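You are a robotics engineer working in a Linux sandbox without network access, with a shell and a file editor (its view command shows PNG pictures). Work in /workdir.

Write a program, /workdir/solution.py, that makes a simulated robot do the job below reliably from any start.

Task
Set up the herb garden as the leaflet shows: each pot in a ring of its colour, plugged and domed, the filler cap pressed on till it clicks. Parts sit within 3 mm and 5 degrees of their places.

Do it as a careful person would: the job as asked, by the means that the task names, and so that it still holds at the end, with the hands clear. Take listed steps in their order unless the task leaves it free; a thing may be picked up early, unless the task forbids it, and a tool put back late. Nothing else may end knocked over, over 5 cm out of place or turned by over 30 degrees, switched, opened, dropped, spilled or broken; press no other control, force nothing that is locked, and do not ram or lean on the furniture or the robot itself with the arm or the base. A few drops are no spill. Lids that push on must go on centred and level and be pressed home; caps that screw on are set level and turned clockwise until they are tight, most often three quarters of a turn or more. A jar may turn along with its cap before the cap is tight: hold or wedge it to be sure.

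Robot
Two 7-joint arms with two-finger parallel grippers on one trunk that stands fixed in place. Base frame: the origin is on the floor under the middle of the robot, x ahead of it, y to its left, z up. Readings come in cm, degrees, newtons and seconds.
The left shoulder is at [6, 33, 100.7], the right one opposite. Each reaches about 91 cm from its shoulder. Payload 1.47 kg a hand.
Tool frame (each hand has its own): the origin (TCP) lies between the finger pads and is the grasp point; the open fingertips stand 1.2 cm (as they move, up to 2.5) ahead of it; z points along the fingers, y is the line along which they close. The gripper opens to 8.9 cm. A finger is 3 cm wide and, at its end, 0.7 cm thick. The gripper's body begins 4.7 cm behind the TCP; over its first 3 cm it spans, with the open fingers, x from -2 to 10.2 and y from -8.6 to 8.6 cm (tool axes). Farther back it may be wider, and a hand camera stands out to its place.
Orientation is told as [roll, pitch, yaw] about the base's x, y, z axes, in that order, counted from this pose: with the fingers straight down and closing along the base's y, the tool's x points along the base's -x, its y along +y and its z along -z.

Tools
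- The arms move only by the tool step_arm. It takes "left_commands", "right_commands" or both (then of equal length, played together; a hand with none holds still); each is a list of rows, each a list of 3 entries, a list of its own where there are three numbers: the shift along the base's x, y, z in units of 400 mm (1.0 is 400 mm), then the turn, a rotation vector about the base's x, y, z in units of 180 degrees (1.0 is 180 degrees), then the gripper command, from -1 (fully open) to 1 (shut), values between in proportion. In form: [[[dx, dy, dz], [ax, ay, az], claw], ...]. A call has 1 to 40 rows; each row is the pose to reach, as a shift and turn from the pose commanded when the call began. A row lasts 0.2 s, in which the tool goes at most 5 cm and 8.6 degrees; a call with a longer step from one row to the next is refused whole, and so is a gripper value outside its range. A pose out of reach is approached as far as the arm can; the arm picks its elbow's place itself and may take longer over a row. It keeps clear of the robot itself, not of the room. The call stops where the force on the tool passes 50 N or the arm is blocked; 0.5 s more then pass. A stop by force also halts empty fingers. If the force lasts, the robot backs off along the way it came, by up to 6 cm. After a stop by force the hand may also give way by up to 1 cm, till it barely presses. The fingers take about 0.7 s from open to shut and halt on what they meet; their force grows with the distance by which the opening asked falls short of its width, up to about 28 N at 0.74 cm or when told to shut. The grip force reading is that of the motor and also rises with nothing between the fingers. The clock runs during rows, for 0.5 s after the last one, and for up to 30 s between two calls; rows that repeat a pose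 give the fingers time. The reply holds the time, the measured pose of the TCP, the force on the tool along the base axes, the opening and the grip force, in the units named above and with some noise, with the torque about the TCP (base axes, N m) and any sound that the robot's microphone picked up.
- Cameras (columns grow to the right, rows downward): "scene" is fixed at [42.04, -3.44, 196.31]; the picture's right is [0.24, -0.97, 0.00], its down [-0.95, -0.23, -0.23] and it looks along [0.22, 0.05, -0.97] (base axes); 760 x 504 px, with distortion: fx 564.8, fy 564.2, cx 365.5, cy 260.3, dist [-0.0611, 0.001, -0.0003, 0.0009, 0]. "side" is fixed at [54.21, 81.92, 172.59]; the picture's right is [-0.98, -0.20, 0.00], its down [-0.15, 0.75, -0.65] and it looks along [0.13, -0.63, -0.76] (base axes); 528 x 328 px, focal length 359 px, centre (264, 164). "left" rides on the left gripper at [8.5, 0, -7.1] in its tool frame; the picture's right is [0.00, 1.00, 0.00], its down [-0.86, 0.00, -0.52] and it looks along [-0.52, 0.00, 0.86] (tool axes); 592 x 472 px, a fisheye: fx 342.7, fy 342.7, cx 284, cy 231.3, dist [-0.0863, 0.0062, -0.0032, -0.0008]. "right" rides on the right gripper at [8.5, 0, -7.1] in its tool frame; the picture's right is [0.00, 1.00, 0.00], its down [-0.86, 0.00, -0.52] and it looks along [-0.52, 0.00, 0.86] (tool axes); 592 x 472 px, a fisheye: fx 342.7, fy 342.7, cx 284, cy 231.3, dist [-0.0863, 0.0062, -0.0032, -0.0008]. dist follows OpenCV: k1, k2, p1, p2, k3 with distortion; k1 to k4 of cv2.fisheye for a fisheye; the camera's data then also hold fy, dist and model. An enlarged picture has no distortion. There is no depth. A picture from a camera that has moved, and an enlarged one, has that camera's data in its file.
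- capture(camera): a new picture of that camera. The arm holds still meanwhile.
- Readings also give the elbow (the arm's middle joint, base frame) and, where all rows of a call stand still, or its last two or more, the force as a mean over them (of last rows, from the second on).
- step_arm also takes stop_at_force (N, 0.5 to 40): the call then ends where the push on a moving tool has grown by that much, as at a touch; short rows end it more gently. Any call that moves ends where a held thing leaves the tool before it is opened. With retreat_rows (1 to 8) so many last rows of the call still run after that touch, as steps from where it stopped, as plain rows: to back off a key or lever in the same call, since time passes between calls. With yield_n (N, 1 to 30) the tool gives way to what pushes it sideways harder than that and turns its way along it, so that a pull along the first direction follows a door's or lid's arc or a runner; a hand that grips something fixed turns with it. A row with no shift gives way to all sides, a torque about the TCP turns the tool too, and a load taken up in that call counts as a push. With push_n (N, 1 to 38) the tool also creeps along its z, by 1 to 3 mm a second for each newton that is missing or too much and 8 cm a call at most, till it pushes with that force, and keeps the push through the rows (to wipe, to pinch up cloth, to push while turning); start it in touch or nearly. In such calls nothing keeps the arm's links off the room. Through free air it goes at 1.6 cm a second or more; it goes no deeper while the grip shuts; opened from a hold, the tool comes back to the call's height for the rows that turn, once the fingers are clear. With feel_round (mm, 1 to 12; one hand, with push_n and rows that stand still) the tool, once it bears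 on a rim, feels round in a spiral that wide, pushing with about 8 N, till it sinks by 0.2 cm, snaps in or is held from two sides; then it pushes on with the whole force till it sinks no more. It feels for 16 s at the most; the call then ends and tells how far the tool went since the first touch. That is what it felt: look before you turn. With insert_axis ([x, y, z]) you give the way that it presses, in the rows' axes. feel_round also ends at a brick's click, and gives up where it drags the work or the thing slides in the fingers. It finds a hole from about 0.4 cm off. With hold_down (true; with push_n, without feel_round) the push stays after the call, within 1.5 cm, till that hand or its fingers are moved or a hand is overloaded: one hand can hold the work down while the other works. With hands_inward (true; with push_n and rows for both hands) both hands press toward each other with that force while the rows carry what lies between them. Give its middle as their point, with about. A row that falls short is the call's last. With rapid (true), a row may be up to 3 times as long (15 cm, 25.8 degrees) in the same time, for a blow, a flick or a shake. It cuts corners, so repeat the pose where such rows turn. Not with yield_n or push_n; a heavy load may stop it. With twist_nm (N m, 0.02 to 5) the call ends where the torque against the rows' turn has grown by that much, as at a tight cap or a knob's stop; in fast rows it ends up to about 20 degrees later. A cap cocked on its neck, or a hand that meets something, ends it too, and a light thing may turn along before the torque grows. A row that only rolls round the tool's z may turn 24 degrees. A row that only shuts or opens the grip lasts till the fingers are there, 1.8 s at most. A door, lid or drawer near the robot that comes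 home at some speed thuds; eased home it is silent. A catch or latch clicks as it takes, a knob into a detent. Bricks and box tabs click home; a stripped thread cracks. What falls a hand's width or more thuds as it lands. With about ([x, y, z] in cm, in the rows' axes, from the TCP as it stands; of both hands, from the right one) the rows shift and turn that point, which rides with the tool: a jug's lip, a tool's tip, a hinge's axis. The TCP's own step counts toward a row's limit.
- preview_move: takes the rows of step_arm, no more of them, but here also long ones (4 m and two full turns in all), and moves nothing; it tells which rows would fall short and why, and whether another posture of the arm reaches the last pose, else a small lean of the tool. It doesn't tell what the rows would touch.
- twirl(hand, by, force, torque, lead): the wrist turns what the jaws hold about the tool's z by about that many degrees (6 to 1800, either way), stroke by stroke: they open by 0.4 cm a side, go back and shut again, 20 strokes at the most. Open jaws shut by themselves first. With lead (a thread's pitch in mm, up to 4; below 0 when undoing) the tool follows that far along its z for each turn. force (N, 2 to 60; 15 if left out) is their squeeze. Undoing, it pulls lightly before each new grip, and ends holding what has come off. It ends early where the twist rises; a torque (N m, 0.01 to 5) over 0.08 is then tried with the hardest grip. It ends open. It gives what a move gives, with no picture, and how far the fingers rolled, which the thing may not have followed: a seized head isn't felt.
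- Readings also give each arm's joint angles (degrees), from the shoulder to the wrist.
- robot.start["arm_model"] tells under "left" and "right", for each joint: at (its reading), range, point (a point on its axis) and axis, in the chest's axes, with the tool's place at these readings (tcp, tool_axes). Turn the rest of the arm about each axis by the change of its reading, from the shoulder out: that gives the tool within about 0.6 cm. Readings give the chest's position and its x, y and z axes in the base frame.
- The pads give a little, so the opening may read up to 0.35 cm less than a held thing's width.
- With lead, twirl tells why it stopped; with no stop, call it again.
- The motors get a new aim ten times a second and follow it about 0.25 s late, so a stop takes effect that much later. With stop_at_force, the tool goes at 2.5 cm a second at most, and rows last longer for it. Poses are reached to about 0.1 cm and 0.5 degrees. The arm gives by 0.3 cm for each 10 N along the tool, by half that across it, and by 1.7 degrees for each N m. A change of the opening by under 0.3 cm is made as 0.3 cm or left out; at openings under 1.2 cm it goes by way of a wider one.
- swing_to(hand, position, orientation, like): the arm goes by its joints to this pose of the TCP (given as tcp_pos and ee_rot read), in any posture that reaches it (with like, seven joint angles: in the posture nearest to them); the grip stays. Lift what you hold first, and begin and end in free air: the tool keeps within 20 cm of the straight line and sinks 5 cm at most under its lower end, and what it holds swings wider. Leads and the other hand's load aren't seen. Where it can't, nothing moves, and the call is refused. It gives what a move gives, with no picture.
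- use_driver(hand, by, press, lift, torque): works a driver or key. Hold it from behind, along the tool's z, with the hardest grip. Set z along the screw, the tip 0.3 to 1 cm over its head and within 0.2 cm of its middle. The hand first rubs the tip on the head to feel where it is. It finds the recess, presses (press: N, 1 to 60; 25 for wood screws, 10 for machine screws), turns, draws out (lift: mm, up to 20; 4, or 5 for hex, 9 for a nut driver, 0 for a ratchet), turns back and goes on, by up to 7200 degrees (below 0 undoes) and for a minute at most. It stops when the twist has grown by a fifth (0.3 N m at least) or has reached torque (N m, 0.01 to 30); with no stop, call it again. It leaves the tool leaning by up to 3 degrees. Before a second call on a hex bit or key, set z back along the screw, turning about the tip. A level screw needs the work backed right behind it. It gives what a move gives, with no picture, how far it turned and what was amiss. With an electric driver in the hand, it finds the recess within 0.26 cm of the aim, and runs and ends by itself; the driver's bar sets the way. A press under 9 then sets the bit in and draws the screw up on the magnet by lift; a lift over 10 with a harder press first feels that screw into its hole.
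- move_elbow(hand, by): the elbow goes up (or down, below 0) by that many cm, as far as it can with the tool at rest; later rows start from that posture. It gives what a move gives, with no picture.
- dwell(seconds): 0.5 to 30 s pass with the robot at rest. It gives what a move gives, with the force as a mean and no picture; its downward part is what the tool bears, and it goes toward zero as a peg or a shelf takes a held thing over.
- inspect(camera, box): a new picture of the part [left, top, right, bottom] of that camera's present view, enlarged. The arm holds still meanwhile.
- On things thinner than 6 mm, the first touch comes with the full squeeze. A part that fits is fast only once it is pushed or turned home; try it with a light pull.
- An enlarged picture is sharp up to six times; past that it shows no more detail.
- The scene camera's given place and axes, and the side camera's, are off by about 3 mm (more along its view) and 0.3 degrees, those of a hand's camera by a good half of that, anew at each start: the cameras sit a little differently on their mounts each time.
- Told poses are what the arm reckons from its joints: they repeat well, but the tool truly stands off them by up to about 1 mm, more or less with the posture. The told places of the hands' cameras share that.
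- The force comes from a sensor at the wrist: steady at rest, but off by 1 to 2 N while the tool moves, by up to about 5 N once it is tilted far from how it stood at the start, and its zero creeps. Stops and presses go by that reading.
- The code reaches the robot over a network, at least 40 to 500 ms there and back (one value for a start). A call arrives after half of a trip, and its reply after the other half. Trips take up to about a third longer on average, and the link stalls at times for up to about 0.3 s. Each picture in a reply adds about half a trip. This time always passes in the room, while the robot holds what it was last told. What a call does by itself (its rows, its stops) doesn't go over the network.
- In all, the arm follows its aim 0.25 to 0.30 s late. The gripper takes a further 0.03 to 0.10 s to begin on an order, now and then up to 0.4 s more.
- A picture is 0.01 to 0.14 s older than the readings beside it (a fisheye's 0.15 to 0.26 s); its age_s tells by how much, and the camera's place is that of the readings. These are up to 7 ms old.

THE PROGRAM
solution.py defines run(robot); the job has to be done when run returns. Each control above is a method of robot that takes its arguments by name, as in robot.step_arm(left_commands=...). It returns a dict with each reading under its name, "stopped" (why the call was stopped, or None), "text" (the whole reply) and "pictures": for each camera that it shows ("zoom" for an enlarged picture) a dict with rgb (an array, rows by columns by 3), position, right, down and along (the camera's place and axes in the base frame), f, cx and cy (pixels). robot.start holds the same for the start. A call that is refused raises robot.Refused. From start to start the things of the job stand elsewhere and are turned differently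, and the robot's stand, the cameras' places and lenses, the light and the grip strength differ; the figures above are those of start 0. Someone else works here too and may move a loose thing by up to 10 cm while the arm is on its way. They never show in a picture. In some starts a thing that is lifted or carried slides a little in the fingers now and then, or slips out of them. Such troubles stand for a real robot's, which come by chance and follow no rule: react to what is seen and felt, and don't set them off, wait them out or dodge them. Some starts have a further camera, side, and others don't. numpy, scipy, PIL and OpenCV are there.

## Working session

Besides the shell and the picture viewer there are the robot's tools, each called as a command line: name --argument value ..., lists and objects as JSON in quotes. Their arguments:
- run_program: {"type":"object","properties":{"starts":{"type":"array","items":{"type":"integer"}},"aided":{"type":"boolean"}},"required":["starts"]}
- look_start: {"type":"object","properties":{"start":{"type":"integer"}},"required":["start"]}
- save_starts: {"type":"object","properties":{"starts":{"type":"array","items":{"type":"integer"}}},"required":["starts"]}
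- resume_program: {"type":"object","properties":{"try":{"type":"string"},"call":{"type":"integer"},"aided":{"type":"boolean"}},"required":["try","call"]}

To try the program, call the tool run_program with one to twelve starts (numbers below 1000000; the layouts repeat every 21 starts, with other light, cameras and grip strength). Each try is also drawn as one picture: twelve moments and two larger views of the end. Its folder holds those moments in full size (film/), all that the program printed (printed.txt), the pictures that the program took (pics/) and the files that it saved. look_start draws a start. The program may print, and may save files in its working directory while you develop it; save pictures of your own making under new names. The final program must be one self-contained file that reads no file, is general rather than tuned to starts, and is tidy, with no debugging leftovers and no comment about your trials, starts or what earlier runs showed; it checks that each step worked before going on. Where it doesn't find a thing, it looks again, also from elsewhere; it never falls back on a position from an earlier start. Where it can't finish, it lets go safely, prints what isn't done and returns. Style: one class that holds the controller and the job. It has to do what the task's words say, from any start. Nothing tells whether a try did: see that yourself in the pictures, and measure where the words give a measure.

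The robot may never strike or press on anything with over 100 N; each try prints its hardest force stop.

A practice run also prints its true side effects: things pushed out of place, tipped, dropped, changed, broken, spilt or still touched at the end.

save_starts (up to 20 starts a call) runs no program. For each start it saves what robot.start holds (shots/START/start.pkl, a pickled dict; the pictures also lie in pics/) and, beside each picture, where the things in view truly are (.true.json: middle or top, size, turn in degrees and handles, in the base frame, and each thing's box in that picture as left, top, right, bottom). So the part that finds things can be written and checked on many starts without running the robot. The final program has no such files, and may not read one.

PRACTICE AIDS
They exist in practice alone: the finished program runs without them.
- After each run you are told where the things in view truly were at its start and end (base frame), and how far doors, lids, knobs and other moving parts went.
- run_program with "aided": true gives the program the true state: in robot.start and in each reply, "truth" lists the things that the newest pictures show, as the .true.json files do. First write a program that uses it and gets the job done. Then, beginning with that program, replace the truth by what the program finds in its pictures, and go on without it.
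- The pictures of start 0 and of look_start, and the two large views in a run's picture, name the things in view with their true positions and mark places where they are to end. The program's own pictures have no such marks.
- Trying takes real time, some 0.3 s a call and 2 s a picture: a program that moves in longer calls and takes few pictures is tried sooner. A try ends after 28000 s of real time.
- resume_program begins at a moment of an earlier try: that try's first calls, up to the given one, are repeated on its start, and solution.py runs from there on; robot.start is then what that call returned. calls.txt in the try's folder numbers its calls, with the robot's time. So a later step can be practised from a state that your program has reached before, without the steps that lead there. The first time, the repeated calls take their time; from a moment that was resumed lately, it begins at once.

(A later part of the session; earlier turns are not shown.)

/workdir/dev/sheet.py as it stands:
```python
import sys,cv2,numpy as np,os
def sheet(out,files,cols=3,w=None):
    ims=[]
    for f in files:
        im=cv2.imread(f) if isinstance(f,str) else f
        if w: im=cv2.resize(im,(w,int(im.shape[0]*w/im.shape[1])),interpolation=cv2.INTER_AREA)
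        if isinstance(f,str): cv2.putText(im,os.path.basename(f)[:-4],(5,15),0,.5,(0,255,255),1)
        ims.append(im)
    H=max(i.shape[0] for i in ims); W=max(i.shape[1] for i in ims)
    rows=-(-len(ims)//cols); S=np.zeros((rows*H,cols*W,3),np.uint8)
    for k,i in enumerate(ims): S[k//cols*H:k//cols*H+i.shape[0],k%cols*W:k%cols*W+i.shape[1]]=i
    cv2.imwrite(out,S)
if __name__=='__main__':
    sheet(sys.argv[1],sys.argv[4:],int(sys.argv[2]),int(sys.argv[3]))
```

```bash
cd /workdir && cat dev/base.py dev/vis.py dev/dbg.py dev/t2.py dev/data.py
```

```text
import numpy as np, cv2, time
from scipy.spatial.transform import Rotation as Rot
R0=np.diag([-1.,1,-1])
def tool(az,tilt):
    az,t=np.radians([az,tilt]); h=np.array([np.cos(az),np.sin(az),0]); up=np.array([0,0,1.])
    z=h*np.sin(t)-up*np.cos(t); x=h*np.cos(t)+up*np.sin(t)
    return np.c_[x,np.cross(z,x),z]
class B:
    def __init__(s,robot):
        s.r=robot; s.last=robot.start; s.g={'left':-1,'right':-1}
    def pose(s,h):
        return np.array(s.last[h+'_tcp_pos']),Rot.from_euler('xyz',s.last[h+'_ee_rot'],degrees=True).as_matrix()@R0
    def rows(s,h,p,R,g,step=4.5,extra=0):
        p0,Ra=s.pose(h); d=np.array(p)-p0; rv=Rot.from_matrix(R@Ra.T).as_rotvec(degrees=True)
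        n=int(max(1,np.ceil(np.linalg.norm(d)/step),np.ceil(np.linalg.norm(rv)/8.0)))
        return [[list(d*min(i,n)/n/40),list(rv*min(i,n)/n/180),g] for i in range(1,n+1+extra)]
    def go(s,h,p=None,R=None,w=None,step=4.5,extra=0,**k):
        p0,Ra=s.pose(h)
        if p is None: p=p0
        if R is None: R=Ra
        if w is not None: s.g[h]=float(np.clip(1-2*w/8.9,-1,1))
        t=time.time()
        r=s.r.step_arm(**{h+'_commands':s.rows(h,p,R,s.g[h],step,extra)},**k); s.last=r
        p1,R1=s.pose(h)
        print('go',h,np.round(p,2),'err',np.round(p1-p,2),np.round(Rot.from_matrix(R1@R.T).as_rotvec(degrees=True),1),'w',r[h+'_width'],r[h+'_grip_force'],'F',r[h+'_wrist_force'],r['stopped'],r[h+'_joint angles'],list(r.get('pictures',{})),'t',r['clock'],round(time.time()-t,1))
        return r
    def swing(s,h,p,R,like=None):
        e=Rot.from_matrix(R@R0.T).as_euler('xyz',degrees=True)
        k={} if like is None else {'like':list(like)}
        r=s.r.swing_to(hand=h,position=[float(x) for x in p],orientation=[float(x) for x in e],**k); s.last=r
        print('swing',r['text'].replace('\n',' | ')); return r
    def prev(s,h,p,R):
        r=s.r.preview_move(**{h+'_commands':s.rows(h,p,R,s.g[h])}); print('prev',np.round(p,1),r['text'].replace('\n',' | ')); return r
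def project(pic,P):
    P=np.asarray(P,float); d=P-pic['position']
    x,y,z=d@pic['right'],d@pic['down'],d@pic['along']
    k=pic.get('dist'); fy=pic.get('fy',pic['f'])
    if k is None: u,v=x/z,y/z
    elif pic['model']=='fisheye':
        r=np.hypot(x,y)+1e-12; t=np.arctan2(r,z); td=t*(1+k[0]*t**2+k[1]*t**4+k[2]*t**6+k[3]*t**8); u,v=x/r*td,y/r*td
    else:
        a,b=x/z,y/z; r2=a*a+b*b; s=1+k[0]*r2+k[1]*r2**2+k[4]*r2**3
        u=a*s+2*k[2]*a*b+k[3]*(r2+2*a*a); v=b*s+k[2]*(r2+2*b*b)+2*k[3]*a*b
    return np.stack([pic['f']*u+pic['cx'],fy*v+pic['cy']],-1)
import cv2
import numpy as np
from scipy.spatial.transform import Rotation

UP = np.array([0.0, 0.0, 1.0])


def turn(vector):
    """Rotation matrix of a rotation vector in degrees."""
    return Rotation.from_rotvec(vector, degrees=True).as_matrix()


def circle(radius, height, at=(0.0, 0.0), count=48):
    a = np.arange(count) * 2 * np.pi / count
    return np.c_[at[0] + radius * np.cos(a), at[1] + radius * np.sin(a), np.full(count, height)]


def lathe(*profile):
    """Points of a convex body of revolution, from (radius, height) pairs."""
    return np.vstack([circle(r, h) for r, h in profile])


def corners(xs, ys, zs):
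    return np.array([[x, y, z] for x in xs for y in ys for z in zs], float)


def project(pic, points):
    """Pixels of points given in the base frame."""
    d = np.asarray(points, float) - pic["position"]
    x, y, z = d @ pic["right"], d @ pic["down"], d @ pic["along"]
    k = pic.get("dist")
    if k is not None and pic["model"] == "fisheye":
        r = np.hypot(x, y) + 1e-9
        t = np.minimum(np.arctan2(r, z), 1.45)
        s = t * (1 + k[0] * t**2 + k[1] * t**4 + k[2] * t**6 + k[3] * t**8) / r
        u, v = x * s, y * s
    else:
        u, v = x / np.maximum(z, 0.1), y / np.maximum(z, 0.1)
        if k is not None:
            q = np.minimum(u * u + v * v, 2.0)
            s = 1 + k[0] * q + k[1] * q**2 + k[4] * q**3
            u, v = (u * s + 2 * k[2] * u * v + k[3] * (q + 2 * u * u),
                    v * s + 2 * k[3] * u * v + k[2] * (q + 2 * v * v))
    return np.stack([pic["f"] * u + pic["cx"], pic.get("fy", pic["f"]) * v + pic["cy"]], -1)


def sample(image, pixels):
    pixels = pixels.astype(np.float32)
    return cv2.remap(image, pixels[..., 0], pixels[..., 1], cv2.INTER_LINEAR)


def contour(pic, shape, place, axes):
    """Points of a shape (in its own frame) that show as lines, their normals in the picture, and their kinds."""
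    points, normals, kinds = [], [], []
    hulls = []
    for body in shape.get("bodies", ()):
        pixels = project(pic, place + body @ axes.T)
        order = cv2.convexHull(pixels.astype(np.float32), returnPoints=False)[:, 0]
        hulls.append((body[order], pixels[order]))
    for i, (ring, pixels) in enumerate(hulls):
        sides = np.roll(pixels, -1, 0) - pixels
        length = np.linalg.norm(sides, axis=1) + 1e-9
        ends = np.cumsum(length)
        count = shape.get("count", 60)
        at = (np.arange(count) + 0.5) * ends[-1] / count
        j = np.searchsorted(ends, at)
        share = ((at - ends[j]) / length[j] + 1)[:, None]
        own = ring[j] * (1 - share) + np.roll(ring, -1, 0)[j] * share
        seen = project(pic, place + own @ axes.T)
        free = np.ones(count, bool)
        for other, (_, cover) in enumerate(hulls):
            if other != i:
                edge = np.roll(cover, -1, 0) - cover
                free &= ((seen[:, None] - cover) * edge[:, ::-1] * [1, -1]).sum(2).max(1) > 0
        points.append(own[free])
        normals.append((sides[j, ::-1] * [1, -1] / length[j, None])[free])
        kinds += [shape.get("outline", "edge")] * free.sum()
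    for loop, kind in shape.get("marks", ()):
        pixels = project(pic, place + loop @ axes.T)
        along = np.roll(pixels, -1, 0) - np.roll(pixels, 1, 0)
        normal = along[:, ::-1] * [1, -1] / (np.linalg.norm(along, axis=1)[:, None] + 1e-9)
        points.append(loop)
        normals.append(normal * np.sign((normal * (pixels - pixels.mean(0))).sum()))
        kinds += [kind] * len(loop)
    return np.vstack(points), np.vstack(normals), np.array(kinds)


def find_lines(pic, pixels, normals, kinds, scale, reach):
    """How far (cm) along each normal the picture shows the wanted kind of line, and how clearly."""
    step = max(0.6, scale * 0.012)
    span = max(1, round(max(1.0, scale * 0.03) / step))
    half = int(reach * scale / step) + 2 * span + 2
    offsets = np.arange(-half, half + 1) * step
    tangents = normals[:, ::-1] * [1, -1]
    path = pixels[:, None] + offsets[:, None] * normals[:, None]
    colour = sum(sample(pic["soft"], path + s * max(1.0, 0.05 * scale) * tangents[:, None]) for s in (-1, 0, 1)) / 3
    grey = colour.mean(2)
    level = grey.mean(1, keepdims=True) + 25
    ahead = lambda a, n=1: np.roll(a, -n * span, 1)
    behind = lambda a, n=1: np.roll(a, n * span, 1)
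    tint = colour - 0.65 * grey[..., None]
    chroma = np.linalg.norm(colour - grey[..., None], axis=2)
    green = colour[..., 1] - colour[..., 0]
    response = {
        "edge": np.linalg.norm(ahead(tint) - behind(tint), axis=2),
        "dark": 0.6 * (ahead(grey) - behind(grey)),
        "tinted": behind(chroma) - ahead(chroma),
        "green": behind(green) - ahead(green),
        "bright": grey - np.maximum(ahead(grey, 2), behind(grey, 2)),
    }
    strength = np.zeros_like(grey)
    for kind, value in response.items():
        strength[kinds == kind] = (value / level)[kinds == kind]
    near = np.abs(offsets) <= reach * scale + step
    near[:2 * span + 1] = near[-2 * span - 1:] = False
    peak = (strength >= np.roll(strength, 1, 1)) & (strength > np.roll(strength, -1, 1)) & near
    best = (np.maximum(strength, 0) * peak * np.exp(-0.6 * (offsets / (reach * scale + step))**2)).argmax(1)
    row = np.arange(len(best))
    a, b, c = (strength[row, np.clip(best + i, 0, len(offsets) - 1)] for i in (-1, 0, 1))
    fine = np.clip(0.5 * (a - c) / np.minimum(a - 2 * b + c, -1e-9), -0.5, 0.5)
    return (offsets[best] + fine * step) / scale, np.maximum(b, 0) * peak[row, best]


def fit(pic, shape, place, axes, freedom, reaches=(0.5, 0.3, 0.15, 0.1)):
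    """Fit a shape to the lines of a picture.

    Each row of freedom is a shift (cm) and a turn (degrees) by which the pose may well be off.
    Gives the place, the axes and the share of the shape's visible lines that were found."""
    freedom = np.asarray(freedom, float)
    state = np.zeros(len(freedom))

    def pose(s):
        change = s @ freedom
        return place + change[:3], turn(change[3:]) @ axes

    def pixels_of(own, s):
        p, r = pose(s)
        return project(pic, p + own @ r.T)

    match = 0.0
    for reach in reaches:
        own, normals, kinds = contour(pic, shape, *pose(state))
        pixels = pixels_of(own, state)
        visible = sample(pic["clear"], pixels[None])[0] > 0.99
        if visible.sum() < max(10, 0.15 * len(visible)):
            return place, axes, 0.0
        own, normals, kinds, pixels = own[visible], normals[visible], kinds[visible], pixels[visible]
        centre = pose(state)[0] + pose(state)[1] @ own.mean(0)
        scale = np.linalg.norm(project(pic, centre + 0.1 * pic["right"]) - project(pic, centre)) * 10
        offset, strength = find_lines(pic, pixels, normals, kinds, scale, reach)
        trust = np.clip((strength - 0.015) / 0.05, 0, 1)
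        slopes = np.stack([((pixels_of(own, state + 0.01 * e) - pixels) * normals).sum(1) * 100 / scale
                           for e in np.eye(len(state))], 1)
        noise = max(0.025, 0.4 / scale)
        change = np.zeros(len(state))
        for width in np.geomspace(reach, max(noise, reach / 4), 5):
            weight = trust / (1 + ((offset - slopes @ change) / width)**2)**2 / (4 * noise)**2
            change = np.linalg.solve(slopes.T * weight @ slopes + np.eye(len(state)), slopes.T * weight @ offset - state)
        state = state + change
        match = float(np.mean(trust * (np.abs(offset - slopes @ change) < 2.2 * noise)))
    return *pose(state), match
import sys; sys.path.insert(0,'/workdir/dev')
import numpy as np, cv2
from vis import *
from sheet import sheet
from data import logs
R0=np.diag([-1.,1,-1])
def toolpose(st,h): return np.array(st[h+'_tcp_pos']),Rotation.from_euler('xyz',st[h+'_ee_rot'],degrees=True).as_matrix()@R0
def prep(p,delta=None):
    p=dict(p); p['soft']=cv2.GaussianBlur(p['rgb'].astype(np.float32),(0,0),0.8)
    p['clear']=np.zeros(p['rgb'].shape[:2],np.float32); p['clear'][4:-4,4:-4]=1
    if delta is not None: p['position']=p['position']+delta@np.array([p['right'],p['down'],p['along']])
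    return p
def draw(pic,shape,p,R,im=None,k=2,col=(0,0,255)):
    if im is None: im=cv2.resize(np.clip(pic['rgb'][...,::-1]*1.3,0,255).astype(np.uint8),None,fx=k,fy=k,interpolation=cv2.INTER_CUBIC)
    own,n,_=contour(pic,shape,p,R)
    for u,v in (project(pic,p+own@R.T)+.5)*k-.5: cv2.circle(im,(int(u*8),int(v*8)),8,col,-1,cv2.LINE_AA,3)
    return im
def crop(im,pic,c,half,k=2,size=400):
    u,v=project(pic,c)*k; s=np.linalg.norm(project(pic,c+pic['right'])-project(pic,c))*k*half
    M=np.array([[size/2/s,0,size/2-u*size/2/s],[0,size/2/s,size/2-v*size/2/s]])
    return cv2.warpAffine(im,M,(size,size),flags=cv2.INTER_AREA)
def free(*s): return np.diag(s)[np.array(s)>0]
from scipy.optimize import least_squares
from scipy.spatial import cKDTree
def refine(make,g0,obs,rounds=3,reach=0.2,gs=0.3):
    """obs: list of [pic,p,R,freedom,extra]; geometry g shared"""
    g=np.array(g0,float)
    for it in range(rounds):
        A=np.eye(len(g))/gs**2; B=-(g-np.array(g0))/gs**2; ms=[];rr=[]
        for o in obs:
            pic,p,R,fr,ex=o; sh=make(g,ex)
            p2,R2,m=fit(pic,sh,p,R,fr); ms.append(m); o.append((p2,R2)); o[5:]=[(p2,R2)]; o.pop(); res=(p2,R2)
            own,n,k=contour(pic,sh,p2,R2); px=project(pic,p2+own@R2.T); vis=sample(pic['clear'],px[None])[0]>.99
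            own,n,k,px=own[vis],n[vis],k[vis],px[vis]
            c=p2+R2@own.mean(0); sc=np.linalg.norm(project(pic,c+.1*pic['right'])-project(pic,c))*10
            off,st=find_lines(pic,px,n,k,sc,reach if it<rounds-2 else reach/2)
            J=[]
            for i in range(len(g)):
                g2=g.copy(); g2[i]+=.02; s2=make(g2,ex); s2['count']=600
                o2,n2,_=contour(pic,s2,p2,R2); q=project(pic,p2+o2@R2.T); _,j=cKDTree(q).query(px)
                J.append(np.clip(((q[j]-px)*n2[j]).sum(1)/sc/.02,-3,3))
            s2=make(g,ex); s2['count']=600; o2,n2,_=contour(pic,s2,p2,R2); q=project(pic,p2+o2@R2.T); _,j=cKDTree(q).query(px)
            J=np.array(J).T-(((q[j]-px)*n2[j]).sum(1)/sc/.02)[:,None]
            Jp=np.stack([((project(pic,p2+.01*f[:3]+own@(turn(.01*f[3:])@R2).T)-px)*n).sum(1)*100/sc for f in fr],1)
            w=np.clip((st-.015)/.05,0,1)/(1+(off/(.1 if it<rounds-2 else .04))**2)**2/.05**2
            Hpp=Jp.T*w@Jp+np.eye(len(fr)); Hgp=J.T*w@Jp
            A+=J.T*w@J-Hgp@np.linalg.solve(Hpp,Hgp.T); B+=J.T*w@off-Hgp@np.linalg.solve(Hpp,Jp.T*w@off)
        g=g+np.linalg.solve(A,B); print(np.round(g,3),'match',round(np.mean(ms),3))
    return g
def rectloop(x0,x1,y0,y1,z,step=1.0):
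    P=[(x0,y0),(x1,y0),(x1,y1),(x0,y1),(x0,y0)]; out=[]
    for a,b in zip(P,P[1:]):
        a,b=np.array(a),np.array(b); n=int(round(np.linalg.norm(b-a)/step)); out+=[[*(a+(b-a)*(i+.5)/n),z] for i in range(n)]
    return np.array(out)
from dbg import *
def fingers(g,w):
    t1,h1,t2,h2,th,rc,y1=g
    B=[]
    for s in(-1,1):
        pts=[]
        for y,tip,hw in((0,t1,h1),(y1,t2,h2),(th,t2,h2)):
            pts+=[[x,s*(w/2+y),z] for x,z in [(sx*(hw-rc+rc*np.sin(a)),tip-rc+rc*np.cos(a)) for sx in(-1,1) for a in np.linspace(0,np.pi/2,4)]+[(-hw,tip-3.9),(hw,tip-3.9)]]
        B.append(np.array(pts))
    return dict(bodies=B,outline='dark',count=120)
def deck(g,ex=None):
    u0,du,v,r=g[:4]
    return dict(marks=[(circle(r,0,(i*v,-(u0+j*du)),96),'tinted') for i in(-1,1) for j in(0,1,2)],bodies=[corners((-7.75,7.75),(-13,13),(0,-g[4]))],count=100)
if __name__=='__main__':
    obs=[];dk=[]
    for s,log,T in logs():
        for e in log:
            if e['tag']=='fingers':
                pic=prep(e['pic']); p,R=toolpose(e['state'],e['cam'])
                v=project(pic,p+R@[0,4.4,-.9])[1]; pic['clear'][int(v):]=0
                obs.append([pic,p,R,free(.3,.3,.3,0,0,0),e['state'][e['cam']+'_width']])
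            if e['tag']=='deck' and 'dist' not in e['pic']:
                t=T[1]; dk.append([prep(e['pic']),np.array([*t['centre'][:2],78.2]),turn([0,0,t['yaw']+90]),free(.4,.4,.4,.3,.3,.5),s])
    g=refine(fingers,[1.1,1.45,1.2,1.55,.7,.3,.2],obs,5,gs=.1)
    gd=refine(deck,[-9.4,7.5,3.9,3,.5],dk,4)
    for s,log,T in logs():
        e=[e for e in log if e['tag']=='fingers'][0]
        pic=prep(e['pic']); p,R=toolpose(e['state'],e['cam']); v=project(pic,p+R@[0,4.4,-.9])[1]; pic['clear'][int(v):]=0
        p2,R2,m=fit(pic,fingers(g,e['state']['left_width']),p,R,free(.5,.5,.5,0,0,0),(0.7,0.5,.3,.15,.1))
        d=np.array([pic['right'],pic['down'],pic['along']])@(p-p2)
        for e in log:
            if e['tag']=='deck':
                t=T[1]; c=np.array([*t['centre'][:2],78.2]); Rt=turn([0,0,t['yaw']+90])
                a=fit(prep(e['pic']),deck(gd),c,Rt,free(.5,.5,.5,1,1,1)); b=fit(prep(e['pic'],d),deck(gd),c,Rt,free(.5,.5,.5,1,1,1))
                print(s,np.round(d,2),round(m,2),'raw',np.round(a[0]-c,2),'cal',np.round(b[0]-c,2),np.round(Rotation.from_matrix(b[1]@Rt.T).as_rotvec(degrees=True),2),round(b[2],2))
import pickle,glob,sys
sys.path.insert(0,'/workdir/dev')
def logs():
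    for f in sorted(glob.glob('/workdir/runs/007_start*/log.pkl'),key=lambda f:int(f.split('start')[1].split('/')[0])):
        d=pickle.load(open(f,'rb')); yield int(f.split('start')[1].split('/')[0]),d['log'],d['truth']
```

View /workdir/start0/pics/000_scene.png

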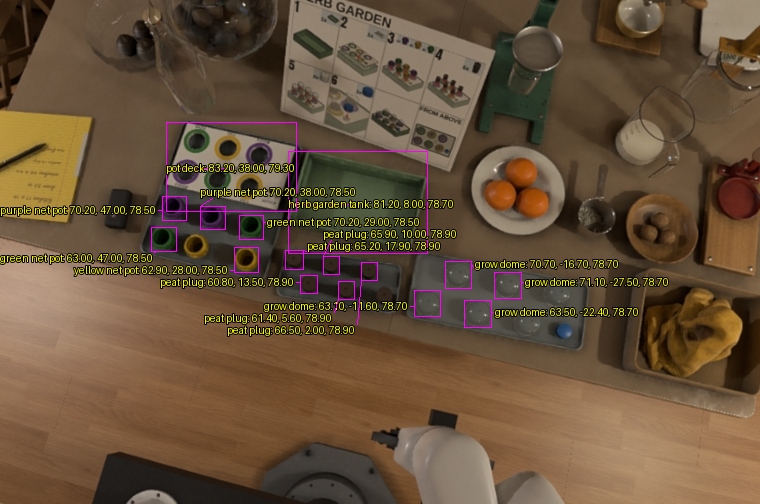

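```bash
cd /workdir && cat solution.py | sed -n 48,140p; cat dev/sheet.py dev/kin.py; ls runs runs/007_start10 runs/007_start10/pics runs/006_start2/pics
```

```text
    globals()['print']=lambda *a:None
    truth=robot.start['truth']
    def keep(tag,r,cam):
        p=list(r['pictures'].values())[0]
        log.append(dict(tag=tag,cam=cam,pic=p,state={k:v for k,v in b.last.items() if k not in('pictures','arm_model','truth')},truth=r.get('truth'))); return p
    def cam_now(h):
        p=dict(robot.start['pictures'][h]); s=robot.start
        Ra=Rot.from_euler('xyz',s[h+'_ee_rot'],degrees=True).as_matrix()@R0; pa=np.array(s[h+'_tcp_pos'])
        pb,Rb=b.pose(h); M=Rb@Ra.T
        p['position']=pb+M@(p['position']-pa)
        for k in('right','down','along'): p[k]=M@p[k]
        return p
    def zoom(tag,cam,P):
        p=robot.start['pictures']['scene'] if cam=='scene' else cam_now(cam)
        uv=project(p,np.array(P,float)); H,W=p['rgb'].shape[:2]
        lo=np.maximum(uv.min(0),0); hi=np.minimum(uv.max(0),[W,H])
        if (hi-lo).min()<20: return
        keep(tag,robot.inspect(camera=cam,box=[int(lo[0]),int(lo[1]),int(hi[0]),int(hi[1])]),cam)
    def sq(c,h): return [[c[0]+i*h,c[1]+j*h,c[2]] for i in(-1,1) for j in(-1,1)]
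    def radial(h,c): return np.degrees(np.arctan2(c[1]-(33 if h=='left' else -33),c[0]-6))
    def like(h,c): return [radial(h,c)*(-1 if h=='left' else 1),20,0,110,0,30,0]
    def over(h,c,dz,tilt=30,back=1.5):
        az=radial(h,c); R=tool(az,tilt); p=np.array(c,float)+[0,0,dz]-back*np.array([np.cos(np.radians(az)),np.sin(np.radians(az)),0])
        b.go(h,p,R,extra=2); out(np.round(p,1),tilt,np.round(b.pose(h)[0]-p,2),b.last[h+'_joint angles'],b.last['stopped'])
    def fingers(h):
        p,R=b.pose(h); zoom('fingers',h,[p+R@[x,y,z] for x in(-2,2) for y in(-5.5,5.5) for z in(-2,2)])
    for h,s in(('left',1),('right',-1)):
        c=[34,62*s,108]; b.swing(h,c,tool(radial(h,c),30),like=like(h,c)); b.go(h,extra=1); fingers(h)
    keep('scene',robot.capture(camera='scene'),'scene')
    for y in(-36,-12,12,36,60):
        zoom('tile','scene',[[x,y+j*14,78] for x in(48,92) for j in(-1,1)])
    T=lambda n:[np.array([t['centre'][0],t['centre'][1],t['foot_top_z'][1]]) for t in truth if n in t['name']]
    deck=T('deck')[0]; tank=T('tank')[0]
    b.go('left',[55,45,104],tool(15,30))
    over('left',deck,10,40,3); fingers('left'); keep('deck',robot.capture(camera='left'),'left'); zoom('deck','left',[deck+[i*8,j*13,-3] for i in(-1,1) for j in(-1,1)])
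    over('left',tank,12,40,3); keep('tank',robot.capture(camera='left'),'left'); zoom('tank','left',[tank+[i*9,j*14.5,0] for i in(-1,1) for j in(-1,1)])
    for n in('purple','yellow','green'):
        c=T(n)[0]; over('left',c,7.5); zoom('pot','left',sq(c,7))
    for c in T('plug')[:2]:
        over('left',c,7.5); zoom('plug','left',sq(c,7))
    c=T('dome')[0]; over('left',c,7.5,35); zoom('dome','left',sq(c,7))
    b.go('left',[55,45,104],tool(15,30))
    b.go('right',[50,-33,104],tool(0,30))
    c=T('dome')[3]; over('right',c,7.5); zoom('dome','right',sq(c,7))
    c=np.array([tank[0]-17.5,tank[1]-49,78.5]); over('right',c,10); zoom('cap','right',sq(c,9)); keep('cap',robot.capture(camera='right'),'right')
    pickle.dump(dict(log=log,truth=truth),open('log.pkl','wb'))
import sys,cv2,numpy as np,os
def sheet(out,files,cols=3,w=None):
    ims=[]
    for f in files:
        im=cv2.imread(f) if isinstance(f,str) else f
        if w: im=cv2.resize(im,(w,int(im.shape[0]*w/im.shape[1])),interpolation=cv2.INTER_AREA)
        if isinstance(f,str): cv2.putText(im,os.path.basename(f)[:-4],(5,15),0,.5,(0,255,255),1)
        ims.append(im)
    H=max(i.shape[0] for i in ims); W=max(i.shape[1] for i in ims)
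    rows=-(-len(ims)//cols); S=np.zeros((rows*H,cols*W,3),np.uint8)
    for k,i in enumerate(ims): S[k//cols*H:k//cols*H+i.shape[0],k%cols*W:k%cols*W+i.shape[1]]=i
    cv2.imwrite(out,S)
if __name__=='__main__':
    sheet(sys.argv[1],sys.argv[4:],int(sys.argv[2]),int(sys.argv[3]))
import numpy as np, pickle
from scipy.spatial.transform import Rotation as Rot
from scipy.optimize import least_squares
class Arm:
    def __init__(s,m,chest):
        s.at=np.radians(m['at']); s.rng=np.radians(m['range']); s.p=np.array(m['point'])+chest
        s.a=np.array(m['axis']); s.a/=np.linalg.norm(s.a,axis=1)[:,None]
        s.tcp=np.array(m['tcp'])+chest; s.R=np.array(m['tool_axes']).T
    def fk(s,q,all=False):
        R=np.eye(3); t=np.zeros(3); pts=[]
        for i in range(7):
            pts.append(R@s.p[i]+t)
            Ri=Rot.from_rotvec(s.a[i]*(q[i]-s.at[i])).as_matrix()
            t=t+R@(s.p[i]-Ri@s.p[i]); R=R@Ri
        if all: return R@s.tcp+t,R@s.R,pts
        return R@s.tcp+t,R@s.R
    def ik(s,p,R,q0):
        def f(q):
            a,b=s.fk(q); return np.r_[a-p,20*Rot.from_matrix(b@R.T).as_rotvec(),0.01*(q-q0)]
        r=least_squares(f,np.clip(q0,s.rng[:,0]+.02,s.rng[:,1]-.02),bounds=(s.rng[:,0]+.01,s.rng[:,1]-.01))
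        return r.x,np.linalg.norm(r.fun[:6])
def tool(az,tilt):
    az,t=np.radians([az,tilt]); h=np.array([np.cos(az),np.sin(az),0]); up=np.array([0,0,1.])
    z=h*np.sin(t)-up*np.cos(t); x=h*np.cos(t)+up*np.sin(t)
    return np.c_[x,np.cross(z,x),z]
if __name__=='__main__':
    st=pickle.load(open('shots/1/start.pkl','rb'))
    for side in ('left','right'):
        A=Arm(st['arm_model'][side],np.array(st['chest position']))
        p,R,pts=A.fk(np.zeros(7),True); print(side,np.round(p,2),np.round(R,2)); print(np.round(pts,2))
        for q4 in range(0,130,10):
            q=np.zeros(7); q[3]=np.radians(q4); p,R,pts=A.fk(q,True); print(q4,round(np.linalg.norm(pts[4]-pts[0]),2),end='; ')
        print()
    A=Arm(st['arm_model']['left'],np.array(st['chest position']))
    for z in (78,82,86,92):
      for tilt in (0,10,20,30,40,50,60,70):
        q=np.radians([0,30,0,80,0,80,0.]); 
        for x in np.arange(60,105,0.5):
            q2,e=A.ik(np.array([x,33,z]),tool(0,tilt),q)
            if e>0.05: break
            q=q2
        print(z,tilt,'reach',x-0.5-6,np.round(np.degrees(q)))
runs:
002_start2
004_start10
005_start2
006_start2
007_start10
007_start14
007_start15
007_start17
007_start18
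007_start7
007_start8
007_start9

runs/006_start2/pics:
000_left.json
000_left.png
000_right.json
000_right.png
000_scene.json
000_scene.png
000_side.json
000_side.png
004_left.json
004_left.png
006_left.json
006_left.png
007_zoom.json
007_zoom.png
010_left.json
010_left.png
012_left.json
012_left.png
015_left.json
015_left.png
017_left.json
017_left.png
018_zoom.json
018_zoom.png
021_left.json
021_left.png
022_zoom.json
022_zoom.png
024_left.json
024_left.png
025_zoom.json
025_zoom.png
028_left.json
028_left.png
029_zoom.json
029_zoom.png
031_left.json
031_left.png
032_zoom.json
032_zoom.png
035_left.json
035_left.png
036_zoom.json
036_zoom.png
041_right.json
041_right.png
042_zoom.json
042_zoom.png
047_right.json
047_right.png
048_zoom.json
048_zoom.png
052_left.json
052_left.png
053_zoom.json
053_zoom.png

runs/007_start10:
calls.txt
film
film.png
log.pkl
pics
printed.txt
solution.py

runs/007_start10/pics:
000_left.json
000_left.png
000_right.json
000_right.png
000_scene.json
000_scene.png
000_side.json
000_side.png
003_zoom.json
003_zoom.png
007_zoom.json
007_zoom.png
008_scene.json
008_scene.png
009_zoom.json
009_zoom.png
010_zoom.json
010_zoom.png
011_zoom.json
011_zoom.png
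012_zoom.json
012_zoom.png
013_zoom.json
013_zoom.png
017_zoom.json
017_zoom.png
018_left.json
018_left.png
019_zoom.json
019_zoom.png
021_left.json
021_left.png
022_zoom.json
022_zoom.png
025_zoom.json
025_zoom.png
027_zoom.json
027_zoom.png
029_zoom.json
029_zoom.png
032_zoom.json
032_zoom.png
034_zoom.json
034_zoom.png
036_zoom.json
036_zoom.png
042_zoom.json
042_zoom.png
044_zoom.json
044_zoom.png
045_right.json
045_right.png
```

```bash
cd /workdir && python3 dev/sheet.py v/a.png 4 480 runs/007_start10/pics/0{03,09,10,11,12,13,17,19,22,25,27,29,32,34,36,42,44}_zoom.png runs/007_start10/pics/0{08_scene,18_left,45_right}.png
```

```text
(no output)
```

View /workdir/v/a.png

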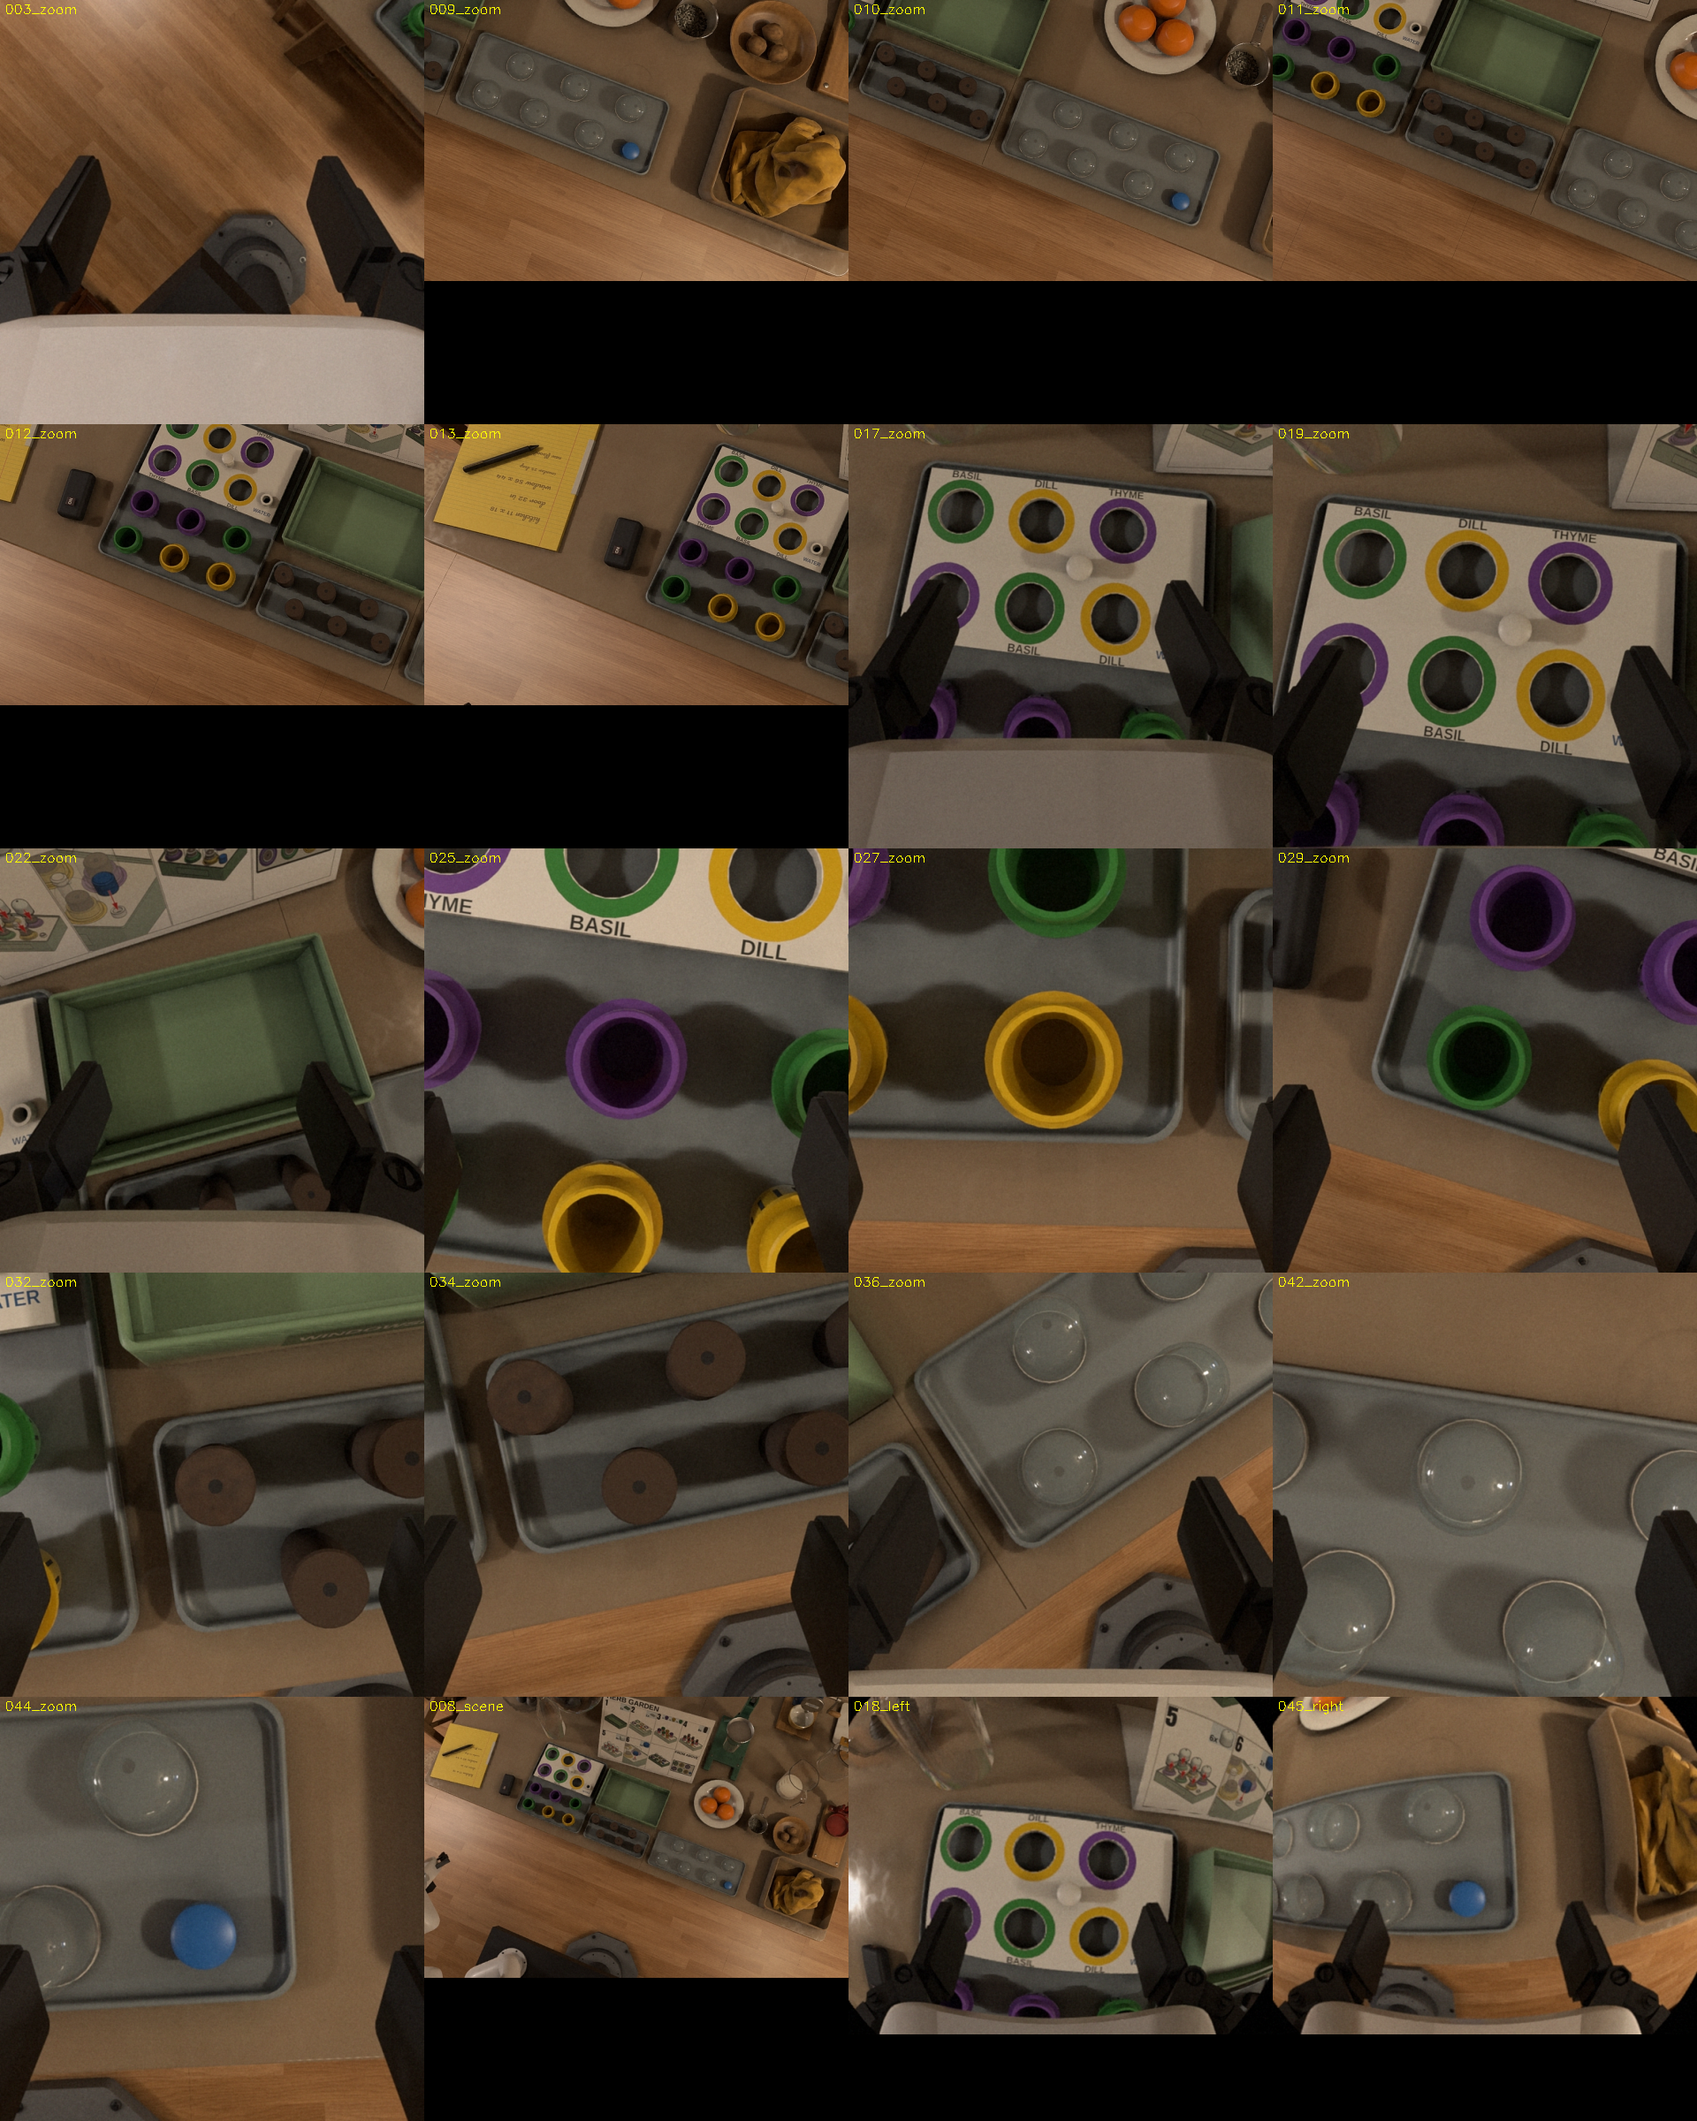

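```bash
cd /workdir && python3 dev/sheet.py v/a.png 3 500 runs/006_start2/pics/0{07,18,22,25,29,32,36,42,48,53}_zoom.png
```

```text
(no output)
```

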